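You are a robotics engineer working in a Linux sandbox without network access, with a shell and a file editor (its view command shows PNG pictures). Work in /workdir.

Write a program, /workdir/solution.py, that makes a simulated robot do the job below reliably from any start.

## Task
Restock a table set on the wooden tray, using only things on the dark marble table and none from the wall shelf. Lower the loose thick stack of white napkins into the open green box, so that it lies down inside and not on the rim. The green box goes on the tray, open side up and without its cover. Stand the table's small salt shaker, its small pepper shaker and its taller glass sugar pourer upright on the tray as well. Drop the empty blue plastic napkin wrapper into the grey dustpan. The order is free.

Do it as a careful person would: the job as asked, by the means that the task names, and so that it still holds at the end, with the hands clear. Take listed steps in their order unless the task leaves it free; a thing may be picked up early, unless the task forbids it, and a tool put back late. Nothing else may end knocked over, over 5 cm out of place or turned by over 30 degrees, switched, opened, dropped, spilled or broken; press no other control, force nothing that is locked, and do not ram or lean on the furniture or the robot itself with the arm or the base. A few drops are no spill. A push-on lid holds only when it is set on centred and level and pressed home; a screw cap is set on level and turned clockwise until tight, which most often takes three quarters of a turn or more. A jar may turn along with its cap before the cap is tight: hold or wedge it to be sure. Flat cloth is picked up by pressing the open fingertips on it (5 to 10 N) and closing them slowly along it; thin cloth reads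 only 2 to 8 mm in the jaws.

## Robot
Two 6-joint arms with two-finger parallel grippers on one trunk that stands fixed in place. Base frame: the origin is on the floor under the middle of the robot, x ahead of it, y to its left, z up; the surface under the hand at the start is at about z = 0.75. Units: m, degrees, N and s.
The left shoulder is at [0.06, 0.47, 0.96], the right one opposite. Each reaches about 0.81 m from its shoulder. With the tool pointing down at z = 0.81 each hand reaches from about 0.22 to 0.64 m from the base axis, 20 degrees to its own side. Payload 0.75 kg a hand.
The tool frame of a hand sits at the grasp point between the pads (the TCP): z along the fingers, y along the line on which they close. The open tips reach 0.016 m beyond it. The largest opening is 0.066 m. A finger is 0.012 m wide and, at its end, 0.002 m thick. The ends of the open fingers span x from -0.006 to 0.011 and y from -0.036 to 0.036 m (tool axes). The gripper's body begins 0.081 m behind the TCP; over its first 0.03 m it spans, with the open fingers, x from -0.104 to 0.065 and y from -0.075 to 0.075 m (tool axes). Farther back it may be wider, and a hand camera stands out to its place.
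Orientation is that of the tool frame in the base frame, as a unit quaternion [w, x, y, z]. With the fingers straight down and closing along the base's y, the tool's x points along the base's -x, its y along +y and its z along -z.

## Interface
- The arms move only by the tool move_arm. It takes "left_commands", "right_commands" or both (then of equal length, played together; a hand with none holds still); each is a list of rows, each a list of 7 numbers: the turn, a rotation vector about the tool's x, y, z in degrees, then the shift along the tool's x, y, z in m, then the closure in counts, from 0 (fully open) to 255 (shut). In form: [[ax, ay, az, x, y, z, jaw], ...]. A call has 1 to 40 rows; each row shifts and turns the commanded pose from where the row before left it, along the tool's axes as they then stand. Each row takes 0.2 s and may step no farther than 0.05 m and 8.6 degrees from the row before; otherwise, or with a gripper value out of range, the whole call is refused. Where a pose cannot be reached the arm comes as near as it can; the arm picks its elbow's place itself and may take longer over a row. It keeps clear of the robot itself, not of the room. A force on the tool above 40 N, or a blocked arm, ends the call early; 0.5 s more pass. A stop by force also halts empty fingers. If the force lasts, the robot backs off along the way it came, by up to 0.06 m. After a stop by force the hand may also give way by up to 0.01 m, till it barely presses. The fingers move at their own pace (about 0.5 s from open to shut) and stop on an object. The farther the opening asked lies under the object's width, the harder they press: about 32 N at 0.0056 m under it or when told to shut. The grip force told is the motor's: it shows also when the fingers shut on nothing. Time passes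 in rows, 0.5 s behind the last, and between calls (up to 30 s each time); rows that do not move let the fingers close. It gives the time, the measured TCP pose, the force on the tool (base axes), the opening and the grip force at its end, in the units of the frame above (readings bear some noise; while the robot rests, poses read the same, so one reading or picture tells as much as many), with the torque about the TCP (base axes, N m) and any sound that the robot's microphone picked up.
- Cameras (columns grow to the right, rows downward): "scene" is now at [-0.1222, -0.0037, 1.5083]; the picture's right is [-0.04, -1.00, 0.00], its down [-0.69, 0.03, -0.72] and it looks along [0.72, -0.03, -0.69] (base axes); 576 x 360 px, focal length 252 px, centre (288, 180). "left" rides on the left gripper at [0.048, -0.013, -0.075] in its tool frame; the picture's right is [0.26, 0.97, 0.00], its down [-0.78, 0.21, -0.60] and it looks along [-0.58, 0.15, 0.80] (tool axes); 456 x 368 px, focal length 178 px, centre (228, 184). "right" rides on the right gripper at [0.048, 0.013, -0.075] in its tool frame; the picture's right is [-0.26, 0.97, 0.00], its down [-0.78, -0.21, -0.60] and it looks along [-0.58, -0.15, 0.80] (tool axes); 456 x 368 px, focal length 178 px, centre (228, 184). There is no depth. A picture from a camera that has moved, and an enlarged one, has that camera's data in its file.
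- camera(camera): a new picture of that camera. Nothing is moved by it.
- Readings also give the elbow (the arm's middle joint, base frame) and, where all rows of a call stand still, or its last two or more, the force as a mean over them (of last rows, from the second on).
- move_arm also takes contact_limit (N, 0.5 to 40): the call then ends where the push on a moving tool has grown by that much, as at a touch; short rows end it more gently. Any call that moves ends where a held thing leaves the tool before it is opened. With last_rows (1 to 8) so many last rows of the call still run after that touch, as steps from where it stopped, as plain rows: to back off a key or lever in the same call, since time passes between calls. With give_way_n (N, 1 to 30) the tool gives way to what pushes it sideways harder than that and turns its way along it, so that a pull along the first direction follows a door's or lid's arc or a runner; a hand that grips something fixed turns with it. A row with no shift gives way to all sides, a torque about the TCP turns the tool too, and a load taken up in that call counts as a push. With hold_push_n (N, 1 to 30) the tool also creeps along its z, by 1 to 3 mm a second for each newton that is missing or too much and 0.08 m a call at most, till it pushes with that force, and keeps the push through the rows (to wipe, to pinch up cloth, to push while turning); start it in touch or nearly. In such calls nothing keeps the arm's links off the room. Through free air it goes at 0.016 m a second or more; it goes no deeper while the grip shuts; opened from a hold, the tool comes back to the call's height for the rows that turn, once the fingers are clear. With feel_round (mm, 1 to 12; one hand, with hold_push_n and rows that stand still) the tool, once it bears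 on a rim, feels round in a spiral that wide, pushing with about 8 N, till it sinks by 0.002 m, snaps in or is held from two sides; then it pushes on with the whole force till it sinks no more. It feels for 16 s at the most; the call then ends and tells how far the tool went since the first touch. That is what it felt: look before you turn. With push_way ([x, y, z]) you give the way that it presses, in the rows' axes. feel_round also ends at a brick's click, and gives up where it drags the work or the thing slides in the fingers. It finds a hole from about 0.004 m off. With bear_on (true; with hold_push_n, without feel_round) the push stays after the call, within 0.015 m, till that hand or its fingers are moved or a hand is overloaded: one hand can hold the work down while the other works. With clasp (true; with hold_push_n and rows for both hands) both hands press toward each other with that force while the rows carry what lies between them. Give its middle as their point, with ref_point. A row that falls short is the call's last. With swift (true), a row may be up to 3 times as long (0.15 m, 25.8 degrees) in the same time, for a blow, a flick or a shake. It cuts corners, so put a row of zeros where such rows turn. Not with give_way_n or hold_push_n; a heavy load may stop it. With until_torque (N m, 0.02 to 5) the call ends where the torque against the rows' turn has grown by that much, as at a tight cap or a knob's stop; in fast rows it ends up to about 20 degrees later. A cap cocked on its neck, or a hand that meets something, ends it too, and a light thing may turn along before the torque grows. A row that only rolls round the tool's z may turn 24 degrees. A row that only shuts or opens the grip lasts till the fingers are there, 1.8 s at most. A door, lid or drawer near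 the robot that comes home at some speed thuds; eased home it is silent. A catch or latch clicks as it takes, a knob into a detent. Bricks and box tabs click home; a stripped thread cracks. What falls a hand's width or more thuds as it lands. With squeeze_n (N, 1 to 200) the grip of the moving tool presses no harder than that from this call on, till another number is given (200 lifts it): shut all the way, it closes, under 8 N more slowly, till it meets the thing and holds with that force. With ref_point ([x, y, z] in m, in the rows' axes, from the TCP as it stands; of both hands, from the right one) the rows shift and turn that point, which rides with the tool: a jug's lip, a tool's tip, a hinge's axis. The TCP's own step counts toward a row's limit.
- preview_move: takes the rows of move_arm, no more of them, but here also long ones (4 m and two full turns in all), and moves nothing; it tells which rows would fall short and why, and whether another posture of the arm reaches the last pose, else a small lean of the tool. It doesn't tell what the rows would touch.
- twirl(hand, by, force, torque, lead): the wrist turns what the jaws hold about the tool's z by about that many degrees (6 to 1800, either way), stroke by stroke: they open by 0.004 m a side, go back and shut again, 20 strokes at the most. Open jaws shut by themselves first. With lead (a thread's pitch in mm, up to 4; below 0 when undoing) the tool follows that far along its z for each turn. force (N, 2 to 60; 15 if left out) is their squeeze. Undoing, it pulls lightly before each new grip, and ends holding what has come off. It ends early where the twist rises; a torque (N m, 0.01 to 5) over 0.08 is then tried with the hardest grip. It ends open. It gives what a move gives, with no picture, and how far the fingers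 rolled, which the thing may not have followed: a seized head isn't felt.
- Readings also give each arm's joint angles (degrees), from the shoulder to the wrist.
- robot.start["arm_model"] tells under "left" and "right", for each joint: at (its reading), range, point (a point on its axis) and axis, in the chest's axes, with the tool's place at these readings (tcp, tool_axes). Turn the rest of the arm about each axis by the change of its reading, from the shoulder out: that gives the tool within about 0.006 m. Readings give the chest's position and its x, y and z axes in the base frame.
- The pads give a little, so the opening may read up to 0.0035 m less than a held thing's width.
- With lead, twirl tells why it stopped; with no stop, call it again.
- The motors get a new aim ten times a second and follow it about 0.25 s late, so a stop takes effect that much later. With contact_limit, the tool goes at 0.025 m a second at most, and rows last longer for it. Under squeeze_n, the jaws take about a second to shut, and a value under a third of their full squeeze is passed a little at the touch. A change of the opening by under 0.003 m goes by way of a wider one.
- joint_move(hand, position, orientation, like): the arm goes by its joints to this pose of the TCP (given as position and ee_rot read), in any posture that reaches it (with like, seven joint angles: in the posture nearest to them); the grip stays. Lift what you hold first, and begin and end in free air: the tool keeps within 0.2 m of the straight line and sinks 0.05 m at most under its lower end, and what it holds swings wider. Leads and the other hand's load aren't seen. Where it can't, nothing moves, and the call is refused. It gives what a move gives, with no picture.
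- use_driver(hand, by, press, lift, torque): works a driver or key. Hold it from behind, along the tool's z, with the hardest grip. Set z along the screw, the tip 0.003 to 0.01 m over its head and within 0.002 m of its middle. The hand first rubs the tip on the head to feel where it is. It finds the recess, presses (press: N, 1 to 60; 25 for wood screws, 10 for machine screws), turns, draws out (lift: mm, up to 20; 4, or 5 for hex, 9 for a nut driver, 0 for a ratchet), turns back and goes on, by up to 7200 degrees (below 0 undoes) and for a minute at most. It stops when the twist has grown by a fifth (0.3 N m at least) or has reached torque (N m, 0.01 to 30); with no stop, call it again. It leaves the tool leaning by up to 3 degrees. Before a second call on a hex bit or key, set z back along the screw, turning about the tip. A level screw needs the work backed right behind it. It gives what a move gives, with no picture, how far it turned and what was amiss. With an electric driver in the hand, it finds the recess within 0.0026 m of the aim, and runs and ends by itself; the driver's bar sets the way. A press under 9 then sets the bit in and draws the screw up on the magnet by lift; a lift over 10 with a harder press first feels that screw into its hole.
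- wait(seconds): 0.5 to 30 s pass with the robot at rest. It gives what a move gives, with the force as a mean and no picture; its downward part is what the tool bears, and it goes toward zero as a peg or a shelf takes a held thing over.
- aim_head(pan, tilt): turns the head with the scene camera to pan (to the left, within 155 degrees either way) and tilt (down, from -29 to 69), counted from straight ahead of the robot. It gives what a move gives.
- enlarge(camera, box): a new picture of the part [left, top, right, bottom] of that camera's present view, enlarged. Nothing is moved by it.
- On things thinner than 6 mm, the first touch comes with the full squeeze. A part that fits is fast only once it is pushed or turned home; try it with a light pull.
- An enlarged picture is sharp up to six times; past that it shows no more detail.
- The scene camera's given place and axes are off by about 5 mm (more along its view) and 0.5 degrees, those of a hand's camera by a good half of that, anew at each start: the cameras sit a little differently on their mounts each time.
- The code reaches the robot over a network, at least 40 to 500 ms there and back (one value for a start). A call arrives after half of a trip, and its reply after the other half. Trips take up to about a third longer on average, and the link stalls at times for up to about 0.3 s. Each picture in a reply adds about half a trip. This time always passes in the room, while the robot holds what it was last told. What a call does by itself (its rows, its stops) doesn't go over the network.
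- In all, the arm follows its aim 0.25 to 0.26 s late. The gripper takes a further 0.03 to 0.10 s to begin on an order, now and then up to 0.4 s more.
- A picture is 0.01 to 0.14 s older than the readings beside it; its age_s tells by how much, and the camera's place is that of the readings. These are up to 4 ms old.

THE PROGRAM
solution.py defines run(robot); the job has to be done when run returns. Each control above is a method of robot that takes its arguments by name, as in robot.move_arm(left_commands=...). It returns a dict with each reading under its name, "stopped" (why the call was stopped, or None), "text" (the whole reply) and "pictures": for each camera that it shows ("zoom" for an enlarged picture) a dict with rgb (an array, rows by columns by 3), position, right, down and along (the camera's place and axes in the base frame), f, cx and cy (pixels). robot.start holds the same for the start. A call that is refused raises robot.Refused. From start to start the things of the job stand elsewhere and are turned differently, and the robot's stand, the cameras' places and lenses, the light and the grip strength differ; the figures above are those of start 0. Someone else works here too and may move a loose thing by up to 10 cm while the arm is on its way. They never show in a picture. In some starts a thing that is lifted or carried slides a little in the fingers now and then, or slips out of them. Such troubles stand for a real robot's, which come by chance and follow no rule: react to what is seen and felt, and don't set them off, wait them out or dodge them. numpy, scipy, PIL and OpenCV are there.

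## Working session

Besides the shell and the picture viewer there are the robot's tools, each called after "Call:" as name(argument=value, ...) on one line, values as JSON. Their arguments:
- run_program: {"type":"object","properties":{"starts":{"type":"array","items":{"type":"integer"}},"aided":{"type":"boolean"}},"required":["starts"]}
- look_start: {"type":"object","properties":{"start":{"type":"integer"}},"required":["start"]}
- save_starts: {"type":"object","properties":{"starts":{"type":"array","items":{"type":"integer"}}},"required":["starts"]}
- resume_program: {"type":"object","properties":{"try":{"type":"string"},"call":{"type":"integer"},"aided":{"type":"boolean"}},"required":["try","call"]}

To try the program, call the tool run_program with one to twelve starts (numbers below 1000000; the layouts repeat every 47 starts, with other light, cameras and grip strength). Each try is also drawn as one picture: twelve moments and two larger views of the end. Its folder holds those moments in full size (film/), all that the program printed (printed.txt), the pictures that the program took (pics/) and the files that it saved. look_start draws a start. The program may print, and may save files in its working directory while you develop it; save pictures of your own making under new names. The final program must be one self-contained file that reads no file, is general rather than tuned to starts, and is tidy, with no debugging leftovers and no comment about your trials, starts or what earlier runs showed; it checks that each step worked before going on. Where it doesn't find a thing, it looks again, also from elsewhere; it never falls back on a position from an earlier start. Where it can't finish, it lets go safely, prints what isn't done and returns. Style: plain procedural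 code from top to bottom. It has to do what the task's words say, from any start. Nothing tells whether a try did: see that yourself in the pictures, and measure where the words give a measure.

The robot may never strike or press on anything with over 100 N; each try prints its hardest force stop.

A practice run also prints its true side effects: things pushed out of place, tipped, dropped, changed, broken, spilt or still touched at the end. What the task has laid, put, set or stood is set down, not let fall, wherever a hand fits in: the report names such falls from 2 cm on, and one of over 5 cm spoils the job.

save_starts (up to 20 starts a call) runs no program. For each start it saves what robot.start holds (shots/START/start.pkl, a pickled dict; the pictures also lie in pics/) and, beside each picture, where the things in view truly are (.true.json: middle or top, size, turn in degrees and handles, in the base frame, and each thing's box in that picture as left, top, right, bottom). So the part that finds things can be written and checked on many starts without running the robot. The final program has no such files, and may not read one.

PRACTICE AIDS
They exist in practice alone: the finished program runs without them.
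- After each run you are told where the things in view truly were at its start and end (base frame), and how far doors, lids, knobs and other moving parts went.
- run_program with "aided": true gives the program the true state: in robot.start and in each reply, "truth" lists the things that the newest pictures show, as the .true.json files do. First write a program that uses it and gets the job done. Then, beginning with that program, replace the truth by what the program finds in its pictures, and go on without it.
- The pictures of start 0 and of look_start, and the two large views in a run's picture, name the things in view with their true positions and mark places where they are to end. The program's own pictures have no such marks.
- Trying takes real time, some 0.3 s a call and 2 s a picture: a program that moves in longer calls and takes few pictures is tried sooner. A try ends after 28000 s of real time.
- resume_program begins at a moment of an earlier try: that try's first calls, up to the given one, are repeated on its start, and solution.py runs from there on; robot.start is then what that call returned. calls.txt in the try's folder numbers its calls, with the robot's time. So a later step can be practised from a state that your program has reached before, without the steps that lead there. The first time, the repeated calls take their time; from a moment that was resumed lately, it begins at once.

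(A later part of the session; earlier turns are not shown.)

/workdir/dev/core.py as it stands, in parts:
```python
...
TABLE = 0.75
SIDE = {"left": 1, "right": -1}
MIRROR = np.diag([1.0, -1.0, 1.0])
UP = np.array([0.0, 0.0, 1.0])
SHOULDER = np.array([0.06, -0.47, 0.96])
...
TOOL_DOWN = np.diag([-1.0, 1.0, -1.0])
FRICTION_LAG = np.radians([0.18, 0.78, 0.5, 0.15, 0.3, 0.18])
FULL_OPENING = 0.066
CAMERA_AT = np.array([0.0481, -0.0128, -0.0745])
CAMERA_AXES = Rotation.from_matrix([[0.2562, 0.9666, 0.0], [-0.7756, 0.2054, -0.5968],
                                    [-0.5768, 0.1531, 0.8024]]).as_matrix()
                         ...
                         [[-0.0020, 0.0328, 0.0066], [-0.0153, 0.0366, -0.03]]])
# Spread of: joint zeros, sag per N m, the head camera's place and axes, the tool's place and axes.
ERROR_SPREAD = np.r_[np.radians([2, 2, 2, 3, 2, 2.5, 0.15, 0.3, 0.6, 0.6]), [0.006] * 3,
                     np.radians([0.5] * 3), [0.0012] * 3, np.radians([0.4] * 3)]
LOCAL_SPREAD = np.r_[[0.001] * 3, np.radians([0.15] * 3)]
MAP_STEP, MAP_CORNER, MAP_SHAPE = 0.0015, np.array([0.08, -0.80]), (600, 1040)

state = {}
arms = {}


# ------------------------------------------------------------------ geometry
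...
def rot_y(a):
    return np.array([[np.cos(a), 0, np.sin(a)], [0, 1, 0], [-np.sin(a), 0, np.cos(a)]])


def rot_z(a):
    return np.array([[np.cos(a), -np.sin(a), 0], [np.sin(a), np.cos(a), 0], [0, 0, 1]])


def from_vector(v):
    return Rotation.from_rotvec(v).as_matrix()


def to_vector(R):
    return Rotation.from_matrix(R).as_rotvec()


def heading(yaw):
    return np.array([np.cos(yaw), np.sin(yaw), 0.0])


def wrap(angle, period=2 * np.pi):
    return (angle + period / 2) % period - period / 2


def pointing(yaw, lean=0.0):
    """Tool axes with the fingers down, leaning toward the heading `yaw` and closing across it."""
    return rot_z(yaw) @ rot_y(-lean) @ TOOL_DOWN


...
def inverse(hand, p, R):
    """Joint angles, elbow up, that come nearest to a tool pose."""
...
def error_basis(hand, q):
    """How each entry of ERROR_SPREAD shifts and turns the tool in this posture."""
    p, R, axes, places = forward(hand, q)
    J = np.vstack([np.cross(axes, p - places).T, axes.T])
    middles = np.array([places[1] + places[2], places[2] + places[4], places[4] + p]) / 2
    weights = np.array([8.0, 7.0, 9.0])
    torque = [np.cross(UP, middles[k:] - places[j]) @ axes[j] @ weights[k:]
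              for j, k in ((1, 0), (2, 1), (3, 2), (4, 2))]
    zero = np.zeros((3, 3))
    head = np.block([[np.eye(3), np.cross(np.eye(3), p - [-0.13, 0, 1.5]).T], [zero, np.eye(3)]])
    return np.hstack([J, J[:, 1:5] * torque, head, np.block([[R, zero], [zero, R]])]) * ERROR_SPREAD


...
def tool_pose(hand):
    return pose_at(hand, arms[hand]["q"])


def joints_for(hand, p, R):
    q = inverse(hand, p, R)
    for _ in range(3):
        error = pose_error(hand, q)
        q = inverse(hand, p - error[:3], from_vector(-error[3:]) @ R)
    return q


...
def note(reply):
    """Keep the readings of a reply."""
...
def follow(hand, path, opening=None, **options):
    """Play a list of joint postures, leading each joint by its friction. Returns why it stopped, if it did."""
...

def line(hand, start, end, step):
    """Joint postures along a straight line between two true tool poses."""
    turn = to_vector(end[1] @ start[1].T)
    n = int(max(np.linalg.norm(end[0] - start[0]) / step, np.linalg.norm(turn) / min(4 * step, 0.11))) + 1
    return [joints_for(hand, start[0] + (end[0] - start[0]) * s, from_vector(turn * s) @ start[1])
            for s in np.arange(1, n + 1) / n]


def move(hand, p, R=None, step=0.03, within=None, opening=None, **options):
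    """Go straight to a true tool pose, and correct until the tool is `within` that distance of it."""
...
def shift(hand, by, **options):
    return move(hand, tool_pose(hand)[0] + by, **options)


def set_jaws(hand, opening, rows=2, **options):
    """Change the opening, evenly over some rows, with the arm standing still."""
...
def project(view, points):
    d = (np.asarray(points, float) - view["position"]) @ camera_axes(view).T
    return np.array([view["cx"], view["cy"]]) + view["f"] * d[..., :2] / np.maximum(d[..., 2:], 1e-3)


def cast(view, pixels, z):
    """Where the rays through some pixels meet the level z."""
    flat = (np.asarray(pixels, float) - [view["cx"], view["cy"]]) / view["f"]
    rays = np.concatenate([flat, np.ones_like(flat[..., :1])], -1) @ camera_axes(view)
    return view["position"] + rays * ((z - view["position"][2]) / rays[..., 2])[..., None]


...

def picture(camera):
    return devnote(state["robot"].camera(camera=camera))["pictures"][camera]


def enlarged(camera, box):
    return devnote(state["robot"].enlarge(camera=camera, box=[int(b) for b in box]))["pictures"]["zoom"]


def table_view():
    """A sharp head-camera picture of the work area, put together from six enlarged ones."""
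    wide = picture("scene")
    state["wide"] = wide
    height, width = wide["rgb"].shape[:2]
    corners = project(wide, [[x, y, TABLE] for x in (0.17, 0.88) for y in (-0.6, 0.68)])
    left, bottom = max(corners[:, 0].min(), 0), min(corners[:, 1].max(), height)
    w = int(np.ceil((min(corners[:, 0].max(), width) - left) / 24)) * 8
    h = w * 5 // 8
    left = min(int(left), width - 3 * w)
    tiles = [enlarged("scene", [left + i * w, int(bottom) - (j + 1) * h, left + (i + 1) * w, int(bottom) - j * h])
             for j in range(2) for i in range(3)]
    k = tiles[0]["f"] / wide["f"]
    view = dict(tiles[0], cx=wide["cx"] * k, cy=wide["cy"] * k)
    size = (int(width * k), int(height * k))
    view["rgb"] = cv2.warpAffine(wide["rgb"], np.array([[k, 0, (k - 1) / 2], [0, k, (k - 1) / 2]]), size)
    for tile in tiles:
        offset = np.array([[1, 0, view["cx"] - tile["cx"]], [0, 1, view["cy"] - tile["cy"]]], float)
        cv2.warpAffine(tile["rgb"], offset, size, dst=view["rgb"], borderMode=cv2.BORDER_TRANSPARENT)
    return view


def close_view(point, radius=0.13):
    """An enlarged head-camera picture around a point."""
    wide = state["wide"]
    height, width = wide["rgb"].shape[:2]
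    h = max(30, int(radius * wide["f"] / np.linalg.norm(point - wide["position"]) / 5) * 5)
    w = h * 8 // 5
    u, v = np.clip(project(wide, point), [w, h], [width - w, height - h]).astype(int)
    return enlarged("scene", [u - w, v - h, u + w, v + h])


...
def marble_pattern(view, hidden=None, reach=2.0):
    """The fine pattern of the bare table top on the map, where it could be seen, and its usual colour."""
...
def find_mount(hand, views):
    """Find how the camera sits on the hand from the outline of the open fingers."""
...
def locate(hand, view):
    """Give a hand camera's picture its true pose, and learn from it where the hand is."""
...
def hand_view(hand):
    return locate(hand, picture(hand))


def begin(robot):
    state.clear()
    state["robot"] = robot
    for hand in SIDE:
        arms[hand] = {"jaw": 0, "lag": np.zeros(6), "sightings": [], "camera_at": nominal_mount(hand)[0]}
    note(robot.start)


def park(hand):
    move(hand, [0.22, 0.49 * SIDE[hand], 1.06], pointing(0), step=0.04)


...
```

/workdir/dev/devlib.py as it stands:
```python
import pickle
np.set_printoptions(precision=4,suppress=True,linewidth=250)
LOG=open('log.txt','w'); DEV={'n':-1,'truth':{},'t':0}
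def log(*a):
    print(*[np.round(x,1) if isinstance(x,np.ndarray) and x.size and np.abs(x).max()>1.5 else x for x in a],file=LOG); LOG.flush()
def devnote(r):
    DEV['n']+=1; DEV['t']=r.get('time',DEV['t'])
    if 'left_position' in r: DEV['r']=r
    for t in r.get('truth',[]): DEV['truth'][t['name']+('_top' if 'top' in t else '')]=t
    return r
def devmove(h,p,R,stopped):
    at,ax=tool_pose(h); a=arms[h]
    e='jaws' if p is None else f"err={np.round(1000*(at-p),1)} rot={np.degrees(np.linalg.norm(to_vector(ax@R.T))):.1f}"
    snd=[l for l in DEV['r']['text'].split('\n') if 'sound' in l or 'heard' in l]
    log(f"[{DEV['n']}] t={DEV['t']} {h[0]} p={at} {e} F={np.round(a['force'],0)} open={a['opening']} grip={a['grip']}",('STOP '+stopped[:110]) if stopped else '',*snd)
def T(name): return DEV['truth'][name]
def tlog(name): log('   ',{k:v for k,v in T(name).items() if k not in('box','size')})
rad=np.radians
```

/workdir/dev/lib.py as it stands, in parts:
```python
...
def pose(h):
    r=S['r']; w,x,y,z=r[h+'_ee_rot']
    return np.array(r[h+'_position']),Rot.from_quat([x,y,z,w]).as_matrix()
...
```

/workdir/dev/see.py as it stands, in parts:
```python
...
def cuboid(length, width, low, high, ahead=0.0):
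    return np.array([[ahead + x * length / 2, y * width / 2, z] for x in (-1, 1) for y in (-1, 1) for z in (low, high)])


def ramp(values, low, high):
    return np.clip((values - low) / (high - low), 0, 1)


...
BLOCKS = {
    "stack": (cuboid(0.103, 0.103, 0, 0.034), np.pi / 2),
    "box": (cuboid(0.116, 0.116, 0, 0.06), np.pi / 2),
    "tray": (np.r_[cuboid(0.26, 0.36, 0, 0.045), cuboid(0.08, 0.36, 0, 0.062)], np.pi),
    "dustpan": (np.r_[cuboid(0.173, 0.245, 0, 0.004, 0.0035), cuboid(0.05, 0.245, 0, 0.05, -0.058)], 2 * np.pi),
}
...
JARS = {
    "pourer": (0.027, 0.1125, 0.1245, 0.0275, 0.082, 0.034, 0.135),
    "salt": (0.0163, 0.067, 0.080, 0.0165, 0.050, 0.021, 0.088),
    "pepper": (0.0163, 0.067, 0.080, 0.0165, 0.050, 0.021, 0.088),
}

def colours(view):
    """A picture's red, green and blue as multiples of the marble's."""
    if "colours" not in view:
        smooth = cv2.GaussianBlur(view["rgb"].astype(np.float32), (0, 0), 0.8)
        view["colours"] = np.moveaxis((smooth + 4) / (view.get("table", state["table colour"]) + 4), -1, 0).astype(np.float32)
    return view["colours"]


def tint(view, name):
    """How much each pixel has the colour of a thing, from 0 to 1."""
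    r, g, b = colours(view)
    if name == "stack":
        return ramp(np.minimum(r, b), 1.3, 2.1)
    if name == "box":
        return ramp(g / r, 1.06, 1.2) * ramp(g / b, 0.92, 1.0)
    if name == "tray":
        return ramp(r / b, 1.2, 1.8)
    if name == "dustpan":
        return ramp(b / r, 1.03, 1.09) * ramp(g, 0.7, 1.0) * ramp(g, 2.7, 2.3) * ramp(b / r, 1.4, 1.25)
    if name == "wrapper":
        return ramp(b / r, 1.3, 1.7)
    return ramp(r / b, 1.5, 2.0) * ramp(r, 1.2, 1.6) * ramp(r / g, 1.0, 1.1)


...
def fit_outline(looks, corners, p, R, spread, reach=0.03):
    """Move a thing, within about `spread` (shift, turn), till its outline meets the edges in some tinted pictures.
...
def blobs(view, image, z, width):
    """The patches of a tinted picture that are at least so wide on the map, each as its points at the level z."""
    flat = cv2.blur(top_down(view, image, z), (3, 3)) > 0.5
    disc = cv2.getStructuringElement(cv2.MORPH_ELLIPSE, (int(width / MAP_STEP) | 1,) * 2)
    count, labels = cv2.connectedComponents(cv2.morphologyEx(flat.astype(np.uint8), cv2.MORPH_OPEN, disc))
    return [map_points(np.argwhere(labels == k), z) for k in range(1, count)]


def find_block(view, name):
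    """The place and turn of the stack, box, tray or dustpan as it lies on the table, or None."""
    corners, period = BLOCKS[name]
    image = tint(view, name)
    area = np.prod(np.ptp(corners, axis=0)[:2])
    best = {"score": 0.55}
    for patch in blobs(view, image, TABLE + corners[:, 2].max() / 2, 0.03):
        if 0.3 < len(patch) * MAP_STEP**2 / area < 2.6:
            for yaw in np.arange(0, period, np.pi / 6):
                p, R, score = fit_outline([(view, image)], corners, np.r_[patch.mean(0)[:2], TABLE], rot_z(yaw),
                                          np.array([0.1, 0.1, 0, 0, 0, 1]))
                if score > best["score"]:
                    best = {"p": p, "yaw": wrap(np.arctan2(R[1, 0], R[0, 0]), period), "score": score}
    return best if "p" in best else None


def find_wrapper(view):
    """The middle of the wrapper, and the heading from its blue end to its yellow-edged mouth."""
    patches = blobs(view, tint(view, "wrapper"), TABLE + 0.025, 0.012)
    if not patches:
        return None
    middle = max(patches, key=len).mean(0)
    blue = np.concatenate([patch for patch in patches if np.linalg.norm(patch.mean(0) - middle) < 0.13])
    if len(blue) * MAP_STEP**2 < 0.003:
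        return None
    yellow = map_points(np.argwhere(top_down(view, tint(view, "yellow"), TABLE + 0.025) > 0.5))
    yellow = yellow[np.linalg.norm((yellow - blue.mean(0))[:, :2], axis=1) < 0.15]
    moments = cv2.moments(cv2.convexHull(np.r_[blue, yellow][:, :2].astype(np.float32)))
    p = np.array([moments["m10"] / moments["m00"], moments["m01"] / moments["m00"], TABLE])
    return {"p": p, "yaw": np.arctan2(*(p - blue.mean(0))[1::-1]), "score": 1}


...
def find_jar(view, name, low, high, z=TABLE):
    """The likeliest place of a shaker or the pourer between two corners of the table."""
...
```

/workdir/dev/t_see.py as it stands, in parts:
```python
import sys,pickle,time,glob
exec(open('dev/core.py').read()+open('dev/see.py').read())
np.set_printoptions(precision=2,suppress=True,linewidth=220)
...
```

```bash
cd /workdir; python3 - <<'E'
import re
s=open('dev/core.py').read()
s=s.replace('''# Spread of: joint zeros, sag per N m, the head camera's place and axes, the tool's place and axes.
ERROR_SPREAD = np.r_[np.radians([2, 2, 2, 3, 2, 2.5, 0.15, 0.3, 0.6, 0.6]), [0.006] * 3,
                     np.radians([0.5] * 3), [0.0012] * 3, np.radians([0.4] * 3)]''','''# Spread of: joint zeros, sag per N m, the map's place, axes and scale, the tool's place and axes.
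ERROR_SPREAD = np.r_[np.radians([2, 2, 2, 3, 2, 2.5, 0.15, 0.3, 0.6, 0.6]), 0.008, 0.008, 0.003,
                     np.radians([0.4, 0.4, 0.7]), [0.007] * 3, [0.0012] * 3, np.radians([0.4] * 3)]''')
s=s.replace('''    head = np.block([[np.eye(3), np.cross(np.eye(3), p - [-0.13, 0, 1.5]).T], [zero, np.eye(3)]])
    return np.hstack([J, J[:, 1:5] * torque, head, np.block([[R, zero], [zero, R]])]) * ERROR_SPREAD''','''    lever = p - [0.4, 0, TABLE]
    on_map = np.block([[np.eye(3), np.cross(np.eye(3), lever * UP).T + np.outer(np.cross(UP, lever), UP), np.diag(lever)],
                       [zero, np.eye(3), zero]])
    return np.hstack([J, J[:, 1:5] * torque, on_map, np.block([[R, zero], [zero, R]])]) * ERROR_SPREAD''')
s=s.replace('''def line(hand, start, end, step):
    """Joint postures along a straight line between two true tool poses."""
    turn = to_vector(end[1] @ start[1].T)
    n = int(max(np.linalg.norm(end[0] - start[0]) / step, np.linalg.norm(turn) / min(4 * step, 0.11))) + 1
    return [joints_for(hand, start[0] + (end[0] - start[0]) * s, from_vector(turn * s) @ start[1])
            for s in np.arange(1, n + 1) / n]
''','''def bearing(hand, p):
    """The heading from a shoulder to a point."""
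    return np.arctan2(p[1] + SIDE[hand] * SHOULDER[1], p[0] - SHOULDER[0])


def line(hand, start, end, step):
    """Joint postures along a straight line between two true tool poses; the wrist turns the way that it can."""
    first, last = (rot_z(-bearing(hand, p)) @ R for p, R in (start, end))
    turn = to_vector(last @ first.T)
    angle = max(np.linalg.norm(turn), np.linalg.norm(to_vector(end[1] @ start[1].T)))
    n = int(max(np.linalg.norm(end[0] - start[0]) / step, angle / min(4 * step, 0.11))) + 1
    shares = np.arange(1, n + 1) / n
    return [joints_for(hand, p, rot_z(bearing(hand, p)) @ from_vector(turn * s) @ first)
            for s, p in zip(shares, start[0] + np.outer(shares, end[0] - start[0]))]
''')
s=s.replace('''def picture(camera):
    return devnote(state["robot"].camera(camera=camera))["pictures"][camera]


def enlarged(camera, box):
    return devnote(state["robot"].enlarge(camera=camera, box=[int(b) for b in box]))["pictures"]["zoom"]
''','''def picture(camera):
    return devnote(state["robot"].camera(camera=camera))["pictures"][camera]


def enlarged(box):
    """A sharp picture of a part of the head camera's view."""
    return devnote(state["robot"].enlarge(camera="scene", box=[int(b) for b in box]))["pictures"]["zoom"]


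def from_head(view):
    """A head-camera picture with the camera's height put right and the robot's own deck marked as hidden."""
    view = dict(view, position=np.array(view["position"]) - UP * state.get("head error", 0))
    height, width = view["rgb"].shape[:2]
    row = project(view, [DECK_SHADOW, 0, TABLE])[1]
    return dict(view, hidden=np.broadcast_to(np.arange(height)[:, None] > row, (height, width)))
''')
s=s.replace('enlarged("scene", [left','enlarged([left').replace('''    return enlarged("scene", [u - w, v - h, u + w, v + h])''','''    return from_head(enlarged([u - w, v - h, u + w, v + h]))''')
s=s.replace('''borderMode=cv2.BORDER_TRANSPARENT)
    return view''','''borderMode=cv2.BORDER_TRANSPARENT)
    return view''')
s=s.replace('FULL_OPENING = 0.066\n','FULL_OPENING = 0.066\nDECK_SHADOW = 0.224\n')
# survey moves to the acts file
i=s.index('def park(hand)'); s=s[:i].rstrip()+'\n'
s=s.replace('''state = {}
arms = {}
''','''state = {}
arms = {}
things = {}
''').replace('''    state.clear()
''','''    state.clear()
    things.clear()
''')
open('dev/core.py','w').write(s)

s=open('dev/see.py').read()
s=s.replace('cuboid(0.26, 0.36, 0, 0.045)','cuboid(0.26, 0.36, 0, 0.042)').replace('cuboid(0.173, 0.245, 0, 0.004, 0.0035)','cuboid(0.171, 0.245, 0, 0.004, 0.0025)')
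i=s.index('def find_block'); j=s.index('def find_wrapper')
s=s[:i]+'''def yaw_of(R):
    return np.arctan2(R[1, 0], R[0, 0])


def fit_block(view, name, p, yaw, reach=0.03):
    """Fit the stack, box, tray or dustpan, standing at the level of p, to a picture."""
    corners, period = BLOCKS[name]
    at, R, score = fit_outline([(view, tint(view, name))], corners, p, rot_z(yaw),
                               np.array([0.1, 0.1, view.get("depth spread", 0.001), 0, 0, 1]), reach)
    return {"p": cast(view, project(view, at), p[2]), "yaw": wrap(yaw_of(R), period), "score": score, "lift": at[2] - p[2]}


def find_block(view, name, z=TABLE):
    """The stack, box, tray or dustpan as it stands at the level z, or None."""
    corners, period = BLOCKS[name]
    area = np.prod(np.ptp(corners, axis=0)[:2])
    fits = [fit_block(view, name, np.r_[patch.mean(0)[:2], z], yaw)
            for patch in blobs(view, tint(view, name), z + corners[:, 2].max() / 2, 0.03)
            if 0.3 < len(patch) * MAP_STEP**2 / area < 2.6
            for yaw in np.arange(0, period - 0.01, np.pi / 6)]
    return max((fit for fit in fits if fit["score"] > 0.5), key=lambda fit: fit["score"], default=None)


'''+s[j:]
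s=s.replace('''def tint(view, name):
    """How much each pixel has the colour of a thing, from 0 to 1."""
    r, g, b = colours(view)
    if name == "stack":
        return ramp(np.minimum(r, b), 1.3, 2.1)
    if name == "box":
        return ramp(g / r, 1.06, 1.2) * ramp(g / b, 0.92, 1.0)
    if name == "tray":
        return ramp(r / b, 1.2, 1.8)
    if name == "dustpan":
        return ramp(b / r, 1.03, 1.09) * ramp(g, 0.7, 1.0) * ramp(g, 2.7, 2.3) * ramp(b / r, 1.4, 1.25)
    if name == "wrapper":
        return ramp(b / r, 1.3, 1.7)
    return ramp(r / b, 1.5, 2.0) * ramp(r, 1.2, 1.6) * ramp(r / g, 1.0, 1.1)
''','''def tint(view, name):
    """How much each pixel has the colour of a thing, from 0 to 1."""
    if name not in view:
        view[name] = TINTS[name](*colours(view))
    return view[name]
''')
s=s.replace('''

def colours(view):''','''TINTS = {
    "stack": lambda r, g, b: ramp(np.minimum(r, b), 1.3, 2.1),
    "box": lambda r, g, b: ramp(g / r, 1.06, 1.2) * ramp(g / b, 0.92, 1.0),
    "tray": lambda r, g, b: ramp(r / b, 1.2, 1.8),
    "dustpan": lambda r, g, b: ramp(b / r, 1.03, 1.09) * ramp(b / r, 1.4, 1.25) * ramp(g, 0.7, 1.0) * ramp(g, 2.7, 2.3),
    "wrapper": lambda r, g, b: ramp(b / r, 1.3, 1.7),
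    "yellow": lambda r, g, b: ramp(r / b, 1.5, 2.0) * ramp(r, 1.2, 1.6) * ramp(r / g, 1.0, 1.1),
}


def colours(view):''')
open('dev/see.py','w').write(s)
E
cat > dev/plan.py <<'E'


# ------------------------------------------------------------------ planning
TRAY_FLOOR = TABLE + 0.009
# What each thing takes up: middle (x, y), half length, half width, rounding and height, in its own axes.
SOLIDS = {
    "deck": [(0, 0, 0.18, 0.7, 0, 0.085)],
    "stack": [(0, 0, 0.052, 0.052, 0, 0.034)],
    "box": [(0, 0, 0.058, 0.058, 0, 0.06)],
    "tray": [(0.122, 0, 0.008, 0.18, 0, 0.042), (-0.122, 0, 0.008, 0.18, 0, 0.042),
             (0, 0.172, 0.13, 0.008, 0, 0.062), (0, -0.172, 0.13, 0.008, 0, 0.062)],
    "dustpan": [(0.025, 0, 0.108, 0.123, 0, 0.05), (-0.145, 0, 0.066, 0.014, 0, 0.064)],
    "wrapper": [(0, 0, 0.09, 0.09, 0, 0.042)],
    "pourer": [(0, 0, 0, 0, 0.034, 0.135)],
    "salt": [(0, 0, 0, 0, 0.021, 0.088)],
    "pepper": [(0, 0, 0, 0, 0.021, 0.088)],
}
FINGER_SHAPE = ((0.016, -0.002, 0.010, 0.002), (-0.005, -0.009, 0.013, 0.011), (-0.025, -0.015, 0.016, 0.02),
                (-0.05, -0.02, 0.028, 0.028), (-0.07, -0.02, 0.028, 0.03))
JOINT_LIMITS = np.radians([[-170, -100, 34, -160, 15, -160], [170, 67, 160, 160, 121, 160]])


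def hand_points(p, R, opening):
    """Points all over the fingers and the gripper's body."""
    fingers = [[x, side * (opening / 2 + y), z] for z, front, back, thick in FINGER_SHAPE
               for x in (front, back) for y in (0, thick) for side in (-1, 1)]
    body = np.mgrid[-0.104:0.065:8j, -0.075:0.075:7j, -0.081:-0.111:2j].reshape(3, -1).T
    return p + np.r_[fingers, body] @ R.T


def footprint(name, p, yaw):
    """Points round the foot of a thing."""
    _, _, length, width, rounding, _ = SOLIDS[name][0]
    ways = np.array([heading(a) for a in np.arange(24) * np.pi / 12])
    return p + (ways / np.abs(ways).max(1, keepdims=True) * [length, width, 0] + ways * rounding) @ rot_z(yaw).T


def clearance(points, skip=(), among=None):
    """The least distance from some points to the known things."""
    least = np.inf
    for name, thing in (things if among is None else among).items():
        if name not in skip:
            local = (points - thing["p"]) @ rot_z(thing["yaw"])
            for x, y, length, width, rounding, height in SOLIDS[name]:
                outside = np.abs(local[:, :2] - [x, y]) - [length, width]
                beside = np.hypot(*np.maximum(outside, 0).T) + np.minimum(outside.max(1), 0) - rounding
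                least = min(least, np.maximum(beside, local[:, 2] - height).min())
    return least


def strain(hand, p, R):
    """How awkward a tool pose is for the arm: near 0 when it is easy, and above 10 when it is out of reach."""
    q = inverse(hand, p, R)
    margin = np.minimum(q - JOINT_LIMITS[0], JOINT_LIMITS[1] - q).min()
    across = abs(wrap(yaw_of(R @ TOOL_DOWN) - bearing(hand, p)))
    if margin < 0 or across > np.radians(88):
        return 20 - margin
    return 3 * np.exp(-margin / 0.15) + 0.3 * across**2


def cost(hand, p, R, opening, skip=(), among=None):
    """How awkward and how cramped a tool pose is; above 10 it won't do."""
    room = clearance(hand_points(p, R, opening), skip, among)
    return strain(hand, p, R) + 10 * np.exp(-(room - 0.003) / 0.008)


def tray_spots(margin):
    """Places on the tray's floor that lie at least so far from its walls."""
    tray = things["tray"]
    spots = np.mgrid[margin - 0.114:0.114 - margin:7j, margin - 0.164:0.164 - margin:11j, 0:0:1j].reshape(3, -1).T
    return tray["p"] * [1, 1, 0] + spots @ rot_z(tray["yaw"]).T + UP * TRAY_FLOOR


def wall_grip(p, yaw, side, lean):
    """The tool pose that pinches the left (1) or right (-1) wall of a box whose walls run along `yaw`."""
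    R = pointing(yaw, lean)
    tips = p + side * 0.0567 * R[:, 1] + UP * 0.043
    return tips - 0.016 * R[:, 2] - 0.004 * R[:, 0] + heading(yaw) * 0.008 * np.tan(lean), R


def box_places(spots, side, lean, among=None):
    """Ways to set the box down at some spots with the left hand, each with its cost."""
    for spot in spots:
        for turn in np.arange(12) * np.pi / 6:
            yaw = things["tray"]["yaw"] + turn
            p, R = wall_grip(spot, yaw, side, lean)
            if strain("left", p, R) < 10:
                room = clearance(footprint("box", spot, yaw), ("box",), among)
                yield cost("left", p, R, 0.025, ("box",), among) + 10 * np.exp(-(room - 0.005) / 0.005), spot, yaw


def box_spot():
    """The place on the tray that is kept for the box."""
    spots = tray_spots(0.075)
    spot = min(spots, key=lambda p: np.linalg.norm(p - MIRROR @ SHOULDER))
    return {"p": spot, "yaw": things["tray"]["yaw"]}
E
cat > dev/act.py <<'E'


# ------------------------------------------------------------ looking around
CLEAR_HEIGHT = 0.93


def travel(hand, p, R, height=CLEAR_HEIGHT, step=0.04, within=None, opening=None):
    """Rise to a height, cross over and come down to a tool pose."""
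    at, axes = tool_pose(hand)
    poses = [(at, axes), (np.r_[at[:2], max(at[2], height)], axes), (np.r_[p[:2], max(p[2], height)], R), (p, R)]
    path = [q for a, b in zip(poses, poses[1:]) if np.linalg.norm(a[0] - b[0]) + np.abs(a[1] - b[1]).max() > 0.002
            for q in line(hand, a, b, step)]
    stopped = follow(hand, path, opening)
    devmove(hand, p, R, stopped)  # DEV
    return stopped or (within and move(hand, p, R, within=within))


def park(hand):
    travel(hand, np.array([0.22, 0.49 * SIDE[hand], 1.06]), pointing(0), 1.0, opening=FULL_OPENING)


def survey():
    """Map the table with the head camera."""
    note(state["robot"].aim_head(pan=0, tilt=50))
    for hand in SIDE:
        park(hand)
    view = table_view()
    state["table colour"] = marble_pattern(view)[2]
    tray = find_block(dict(from_head(view), **{"depth spread": 0.015}), "tray")
    state["head error"] = tray["lift"] if tray else 0
    view = from_head(view)
    state["marble"], bare, _ = marble_pattern(view, view["hidden"])
    state["bare"] = bare > 0
    things["deck"] = {"p": UP * TABLE, "yaw": 0}
    for name in ("tray", "dustpan", "stack", "box", "wrapper", *JARS):
        spot(view, name)
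    devsave("survey", view)  # DEV


def spot(view, name, near=None):
    """Look for a thing in a picture, anywhere or near a point, and note where it is. Says whether it was found."""
    if name in JARS:
        low, high = ((0.15, -0.62), (0.62, 0.25)) if near is None else (near - 0.13, near + 0.13)
        others = [things[other]["p"] for other in JARS if other != name and other in things]
        found = next((f for f in find_jar(view, name, low, high)
                      if f["score"] > 0.5 and all(np.linalg.norm(f["p"] - p) > 0.035 for p in others)), None)
    elif name == "wrapper":
        found = find_wrapper(view)
    else:
        found = find_block(view, name)
    devfound(name, found)  # DEV
    if found:
        things[name] = found
    return bool(found)


def calibrate(hand):
    """Find out how an arm's readings differ from the truth."""
    side = SIDE[hand]
    views = []
    for x, y, yaw, lean in ((0.42, 0.40, -10, 10), (0.33, 0.27, 20, -15), (0.33, 0.10, -60, 0)):
        move(hand, [x, y * side, 0.98], pointing(np.radians(yaw * side), np.radians(lean)), step=0.04)
        views.append(picture(hand))
    find_mount(hand, views + [state["robot"].start["pictures"][hand]])
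    for view in views:
        view = locate(hand, view)
        devsave("calib", view)  # DEV


def recheck(hand, name):
    """Look at a thing with a hand's camera. Says whether it still stands about where it was."""
    before = things[name]
    view = hand_view(hand)
    devsave(name, view)  # DEV
    return spot(view, name, before["p"]) and np.linalg.norm(things[name]["p"] - before["p"]) < 0.015


# ------------------------------------------------------ shakers and the pourer
JAR_GRIP = {"pourer": 0.123, "salt": 0.072, "pepper": 0.072}


def jar_grip(name, foot, yaw, lean):
    R = pointing(yaw, lean)
    return foot + UP * JAR_GRIP[name] - 0.003 * R[:, 0], R


def plan_jar(hand, name):
    """The lean, the heading for picking a jar up, and the spot and heading for setting it down."""
    def best_heading(foot, lean, among):
        return min((cost(hand, *jar_grip(name, foot, yaw, lean), FULL_OPENING, (name,), among), yaw)
                   for yaw in bearing(hand, foot) + np.radians(np.arange(-75, 76, 15)))

    planned = dict(things, box=box_spot())
    spots = [(p, clearance(footprint(name, p, 0), (name, "tray"), planned)) for p in tray_spots(JARS[name][5] + 0.02)]
    spots = sorted((p for p, room in spots if room > 0.025), key=lambda p: np.linalg.norm(p - SHOULDER))[:12]
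    options = []
    for lean in np.radians([0, 10, 20, 30]):
        pick_cost, pick_yaw = best_heading(things[name]["p"], lean, things)
        for p in spots:
            place_cost, place_yaw = best_heading(p, lean, things)
            crowding = 3 * np.exp(-clearance(footprint(name, p, 0), (name, "tray"), planned) / 0.03)
            options.append((pick_cost + place_cost + crowding + lean, lean, pick_yaw, p, place_yaw))
    best = min(options, key=lambda option: option[0])
    log("plan", name, round(best[0], 2), np.degrees(best[1]), np.degrees(best[2]), best[3], np.degrees(best[4]))  # DEV
    return best[1:]


def move_jar(name):
    hand = "right"
    lean, yaw, target, end_yaw = plan_jar(hand, name)
    p, R = jar_grip(name, things[name]["p"], yaw, lean)
    travel(hand, p + UP * 0.09, R, opening=FULL_OPENING)
    recheck(hand, name)
    p, R = jar_grip(name, things[name]["p"], yaw, lean)
    move(hand, p + UP * 0.04, R, within=0.003)
    recheck(hand, name)
    p, R = jar_grip(name, things[name]["p"], yaw, lean)
    move(hand, p + UP * 0.03, R, within=0.002)
    move(hand, p, R, step=0.008, within=0.003)
    set_jaws(hand, 0, 4, squeeze_n=200)
    at, axes = tool_pose(hand)
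    held = axes.T @ (things[name]["p"] - at) * [1, 0, 1]
    devsave("held " + name, hand_view(hand))  # DEV
    R = rot_z(end_yaw - yaw) @ axes
    p = target - R @ held
    travel(hand, p + UP * 0.02, R, height=at[2] + 0.1, step=0.025, within=0.003)
    devsave("over " + name, hand_view(hand))  # DEV
    move(hand, p - UP * 0.004, R, step=0.004)
    set_jaws(hand, FULL_OPENING, 4)
    things[name] = {"p": target, "yaw": 0}
    move(hand, p + UP * 0.07, R, step=0.015)
    devsave("placed " + name, hand_view(hand))  # DEV


# --------------------------------------------------------------- the wrapper
def move_wrapper(turn=0.0, inward=0.02):
    hand = "left"
    wrapper = things["wrapper"]
    yaw = wrapper["yaw"] - np.radians(105) + turn
    R = pointing(yaw, np.radians(10))
    p = wrapper["p"] - inward * heading(wrapper["yaw"]) + UP * 0.02
    travel(hand, p + UP * 0.12, R, opening=FULL_OPENING)
    recheck(hand, "wrapper")
    move(hand, p + UP * 0.04, R, within=0.003)
    move(hand, p, R, step=0.008)
    set_jaws(hand, 0, 6, squeeze_n=200)
    devsave("held wrapper", hand_view(hand))  # DEV
    move(hand, p + UP * 0.13, R, step=0.02)
    devsave("lifted wrapper", hand_view(hand)); close_view(p + UP * 0.1, 0.15)  # DEV
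    pan = things["dustpan"]
    goal = pan["p"] + 0.015 * heading(pan["yaw"]) - inward * heading(wrapper["yaw"])
    R = from_vector(np.cross(heading(bearing(hand, goal)), UP) * np.radians(15)) @ R
    move(hand, goal + UP * 0.15, R, step=0.025)
    move(hand, goal + UP * 0.05, R, step=0.015)
    close_view(goal, 0.15)  # DEV
    set_jaws(hand, FULL_OPENING, 3)
    move(hand, goal + UP * 0.17, R, step=0.02)
    things["wrapper"] = {"p": pan["p"], "yaw": wrapper["yaw"]}
    close_view(goal, 0.15)  # DEV


# ----------------------------------------------------------------- the stack
DIAGONAL = 0.0728


def corner_grip(p, yaw, height=0.031):
    """The tool pose that takes the stack by the corner from which `yaw` heads for its middle."""
    return p - heading(yaw) * (DIAGONAL - 0.024) + UP * height, pointing(yaw)


def quarter_turns(yaw):
    return yaw + np.arange(4) * np.pi / 2


def nearest_quarter(yaw, to):
    return to + wrap(yaw - to, np.pi / 2)


def stack_in_box(box, yaw, tilt, ahead, height):
    """The stack's pose, dipping toward `yaw`, with the middle of its underside so far ahead of and above the box's."""
    return box["p"] + heading(yaw) * ahead + UP * height, rot_z(yaw) @ rot_y(tilt) @ rot_z(np.pi / 4)


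def tool_for(pose, held):
    """The tool pose that brings a held thing to a pose."""
    R = pose[1] @ held[1].T
    return pose[0] - R @ held[0], R


def move_stack(tilt=np.radians(18), height=0.031):
    hand = "left"
    box = things["box"]
    ideal = (np.array([-(DIAGONAL - 0.02), 0, height]), TOOL_DOWN @ rot_z(np.pi / 4))
    box_yaw = min(quarter_turns(box["yaw"] + np.pi / 4),
                  key=lambda a: cost(hand, *tool_for(stack_in_box(box, a, tilt, 0, 0.027), ideal), 0.05, ("box", "stack")))
    p, R = tool_for(stack_in_box(box, box_yaw, 0, 0, 0.12), ideal)
    travel(hand, p, R, opening=FULL_OPENING)
    recheck(hand, "box")
    box = things["box"]
    box_yaw = nearest_quarter(box["yaw"] + np.pi / 4, box_yaw)

    stack = things["stack"]
    yaw = min(quarter_turns(stack["yaw"] + np.pi / 4),
              key=lambda a: cost(hand, *corner_grip(stack["p"], a), FULL_OPENING, ("stack",)))
    p, R = corner_grip(stack["p"], yaw, height)
    travel(hand, p + UP * 0.1, R)
    recheck(hand, "stack")
    stack = things["stack"]
    yaw = nearest_quarter(stack["yaw"] + np.pi / 4, yaw)
    p, R = corner_grip(stack["p"], yaw, height)
    back = heading(yaw) * 0.006
    move(hand, p - back + UP * 0.035, R, within=0.002)
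    move(hand, p - back, R, step=0.01)
    move(hand, p, R, step=0.004, within=0.002)
    set_jaws(hand, 0, 4, squeeze_n=200)
    view = hand_view(hand)
    devsave("held stack", view)  # DEV
    at, axes = tool_pose(hand)
    lying = fit_block(view, "stack", stack["p"], stack["yaw"], 0.015)
    devfound("stack", lying)  # DEV
    held = (axes.T @ (lying["p"] - at), axes.T @ rot_z(nearest_quarter(lying["yaw"], yaw + np.pi / 4)))
    devheld("table", held)  # DEV
    pull = next(d for d in np.arange(0, 0.12, 0.01)
                if clearance(footprint("stack", lying["p"] - heading(yaw) * d, lying["yaw"]), ("stack", "box")) > 0.012)
    move(hand, at - heading(yaw) * pull + UP * 0.002, R, step=0.008)
    move(hand, at - heading(yaw) * pull + UP * 0.09, R, step=0.012)
    move(hand, *tool_for(stack_in_box(box, box_yaw, 0, -0.01, 0.095), held), step=0.02)
    move(hand, *tool_for(stack_in_box(box, box_yaw, tilt, -0.01, 0.095), held), step=0.015, within=0.003)
    views = [hand_view(hand), close_view(box["p"] + UP * 0.08)]
    devsave("over box", views)  # DEV
    at, axes = tool_pose(hand)
    for looks in (views[:1], views):  # DEV
        p, R, score = fit_outline([(v, tint(v, "stack")) for v in looks], BLOCKS["stack"][0], at + axes @ held[0], axes @ held[1], np.array([0.01, 0.01, 0.01, 0.1, 0.1, 0.1]), 0.015)
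        devheld(f"air {score:.2f}", (axes.T @ (p - at), axes.T @ R))  # DEV
    held = (axes.T @ (p - at), axes.T @ R)
    move(hand, *tool_for(stack_in_box(box, box_yaw, tilt, -0.012, 0.09), held), step=0.01, within=0.002)
    move(hand, *tool_for(stack_in_box(box, box_yaw, tilt, -0.012, 0.066), held), step=0.005, within=0.003)
    close_view(box["p"] + UP * 0.05, 0.1)  # DEV
    move(hand, *tool_for(stack_in_box(box, box_yaw, tilt, 0.003, 0.066), held), step=0.003)
    close_view(box["p"] + UP * 0.05, 0.1)  # DEV
    move(hand, *tool_for(stack_in_box(box, box_yaw, tilt, 0.003, 0.027), held), step=0.004)
    close_view(box["p"] + UP * 0.05, 0.1); tlog("napkin stack"); tlog("spare napkin box")  # DEV
    set_jaws(hand, 0.06, 6)
    close_view(box["p"] + UP * 0.05, 0.1); tlog("napkin stack"); tlog("spare napkin box")  # DEV
    shift(hand, UP * 0.08, step=0.015)
    devsave("in box", hand_view(hand)); close_view(box["p"] + UP * 0.05, 0.1); tlog("napkin stack")  # DEV
    del things["stack"]


# ------------------------------------------------------------------- the box
def plan_box(spots):
    box = things["box"]
    options = []
    for lean in np.radians([15, 25, 35, 45]):
        for side in (1, -1):
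            pick_cost, yaw = min((cost("left", *wall_grip(box["p"], a, side, lean), 0.03, ("box",)), a)
                                 for a in quarter_turns(box["yaw"]))
            options += [(pick_cost + c + lean, lean, side, yaw, p, end_yaw) for c, p, end_yaw in box_places(spots, side, lean)]
    best = min(options, key=lambda option: option[0])
    log("plan box", round(best[0], 2), np.degrees(best[1]), best[2], np.degrees(best[3]), best[4], np.degrees(best[5]))  # DEV
    return best[1:]


def move_box():
    hand = "left"
    recheck(hand, "box")
    spots = sorted(tray_spots(0.075), key=lambda p: np.linalg.norm(p - MIRROR @ SHOULDER))[:16]
    lean, side, yaw, target, end_yaw = plan_box(spots)
    p, R = wall_grip(things["box"]["p"], yaw, side, lean)
    travel(hand, p + UP * 0.07 - heading(yaw) * 0.02, R, opening=0.03)
    recheck(hand, "box")
    box = things["box"]
    yaw = nearest_quarter(box["yaw"], yaw)
    p, R = wall_grip(box["p"], yaw, side, lean)
    move(hand, p + UP * 0.03, R, within=0.002)
    move(hand, p, R, step=0.008, within=0.002)
    set_jaws(hand, 0, 3, squeeze_n=200)
    devsave("held box", hand_view(hand))  # DEV
    p, R = wall_grip(target, end_yaw, side, lean)
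    travel(hand, p + UP * 0.075, R, height=p[2] + 0.075, step=0.02, within=0.003)
    devsave("over tray", [hand_view(hand), close_view(target + UP * 0.08)]); tlog("spare napkin box")  # DEV
    move(hand, p - UP * 0.003, R, step=0.006)
    set_jaws(hand, 0.025, 3)
    move(hand, p + UP * 0.08, R, step=0.015)
    things["box"] = {"p": target, "yaw": end_yaw}
    devsave("box placed", hand_view(hand))  # DEV
E
cat >> dev/devlib.py <<'E'
NAME={'stack':'napkin stack','box':'spare napkin box','tray':'tray_top','dustpan':'dustpan_top','wrapper':'napkin wrapper','pourer':'sugar pourer','salt':'salt shaker','pepper':'pepper shaker'}
def devsave(tag,view):
    import copy
    keep=lambda v:{k:x for k,x in v.items() if k not in TINTS and k not in('colours','light')}
    with open('views.pkl','ab') as f:
        pickle.dump(dict(tag=tag,n=DEV['n'],views=[keep(v) for v in (view if isinstance(view,list) else [view])],truth=dict(DEV['truth']),things=copy.deepcopy(things),colour=state['table colour'],tool={h:tool_pose(h) for h in arms},opening={h:arms[h]['opening'] for h in arms}),f)
def devfound(name,f):
    t=DEV['truth'].get(NAME.get(name)); e=''
    if f and t:
        e=f"vs truth {((f['p']-np.array(t.get('centre',t.get('top'))))[:2]*1000).round(0)}"
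        if 'yaw' in t and name in BLOCKS: e+=f" {np.degrees(wrap(f['yaw']-rad(t['yaw']+90*(name=='tray')),BLOCKS[name][1])):.1f}"
    log('found',name,f and f"{f['p'].round(3)} {np.degrees(f['yaw']):.0f} s={f['score']:.2f}",e)
def devheld(tag,held):
    log('held',tag,(held[0]*1000).round(1),np.degrees(to_vector(held[1]@(TOOL_DOWN@rot_z(np.pi/4)).T)).round(1))
E
cat > dev/exp8.py <<'E'
def run(robot):
    begin(robot); survey()
    calibrate('right')
    for n in JARS: move_jar(n)
    park('right'); calibrate('left')
    move_wrapper(); move_stack(); move_box(); park('left')
    devsave('end',from_head(table_view()))
E
cat > dev/mk.sh <<'E'
#!/bin/bash
cd /workdir; cat dev/core.py dev/see.py dev/plan.py dev/act.py dev/devlib.py "$@" > solution.py; python3 -m py_compile solution.py && echo ok
E
dev/mk.sh dev/exp8.py
```

```text
ok
```

Call:
run_program(starts=[7], aided=true)

```text
start 7: the program ran to its end; ended at 217 s after 142 calls; force stops 2, the hardest at 40 N; side effects: salt tipped; pepper tipped; sugar tipped; picture: runs/012_start7/film.png
truly, at the start (base frame, m): napkin stack middle [0.37, 0.23, 0.767]; spare napkin box top [0.296, 0.044, 0.753], turned 88.0 degrees; spare napkin box middle [0.296, 0.044, 0.78], turned 88.0 degrees; tray top [0.56, -0.09, 0.759], turned -90.0 degrees; salt shaker middle [0.306, -0.11, 0.794], turned -172.0 degrees; pepper shaker middle [0.311, -0.193, 0.794], turned 174.0 degrees; sugar pourer middle [0.444, -0.406, 0.817], turned -15.0 degrees; napkin wrapper middle [0.533, 0.471, 0.763]; dustpan top [0.6, 0.24, 0.755], turned 0.0 degrees; dustpan middle [0.562, 0.24, 0.782], turned 0.0 degrees; wooden tray middle [0.56, -0.09, 0.781], turned -90.0 degrees
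truly, at the end (base frame, m): napkin stack middle [0.272, 0.078, 0.802]; spare napkin box top [0.563, -0.019, 0.762], turned 180.0 degrees; spare napkin box middle [0.563, -0.019, 0.789], turned 180.0 degrees; tray top [0.561, -0.09, 0.759], turned -90.0 degrees; salt shaker middle [0.55, -0.117, 0.778], turned -80.0 degrees; pepper shaker middle [0.655, -0.337, 0.769], turned -62.0 degrees; sugar pourer middle [0.605, -0.201, 0.789], turned 103.0 degrees; napkin wrapper middle [0.533, 0.486, 0.76]; dustpan top [0.6, 0.24, 0.755], turned 0.0 degrees
```

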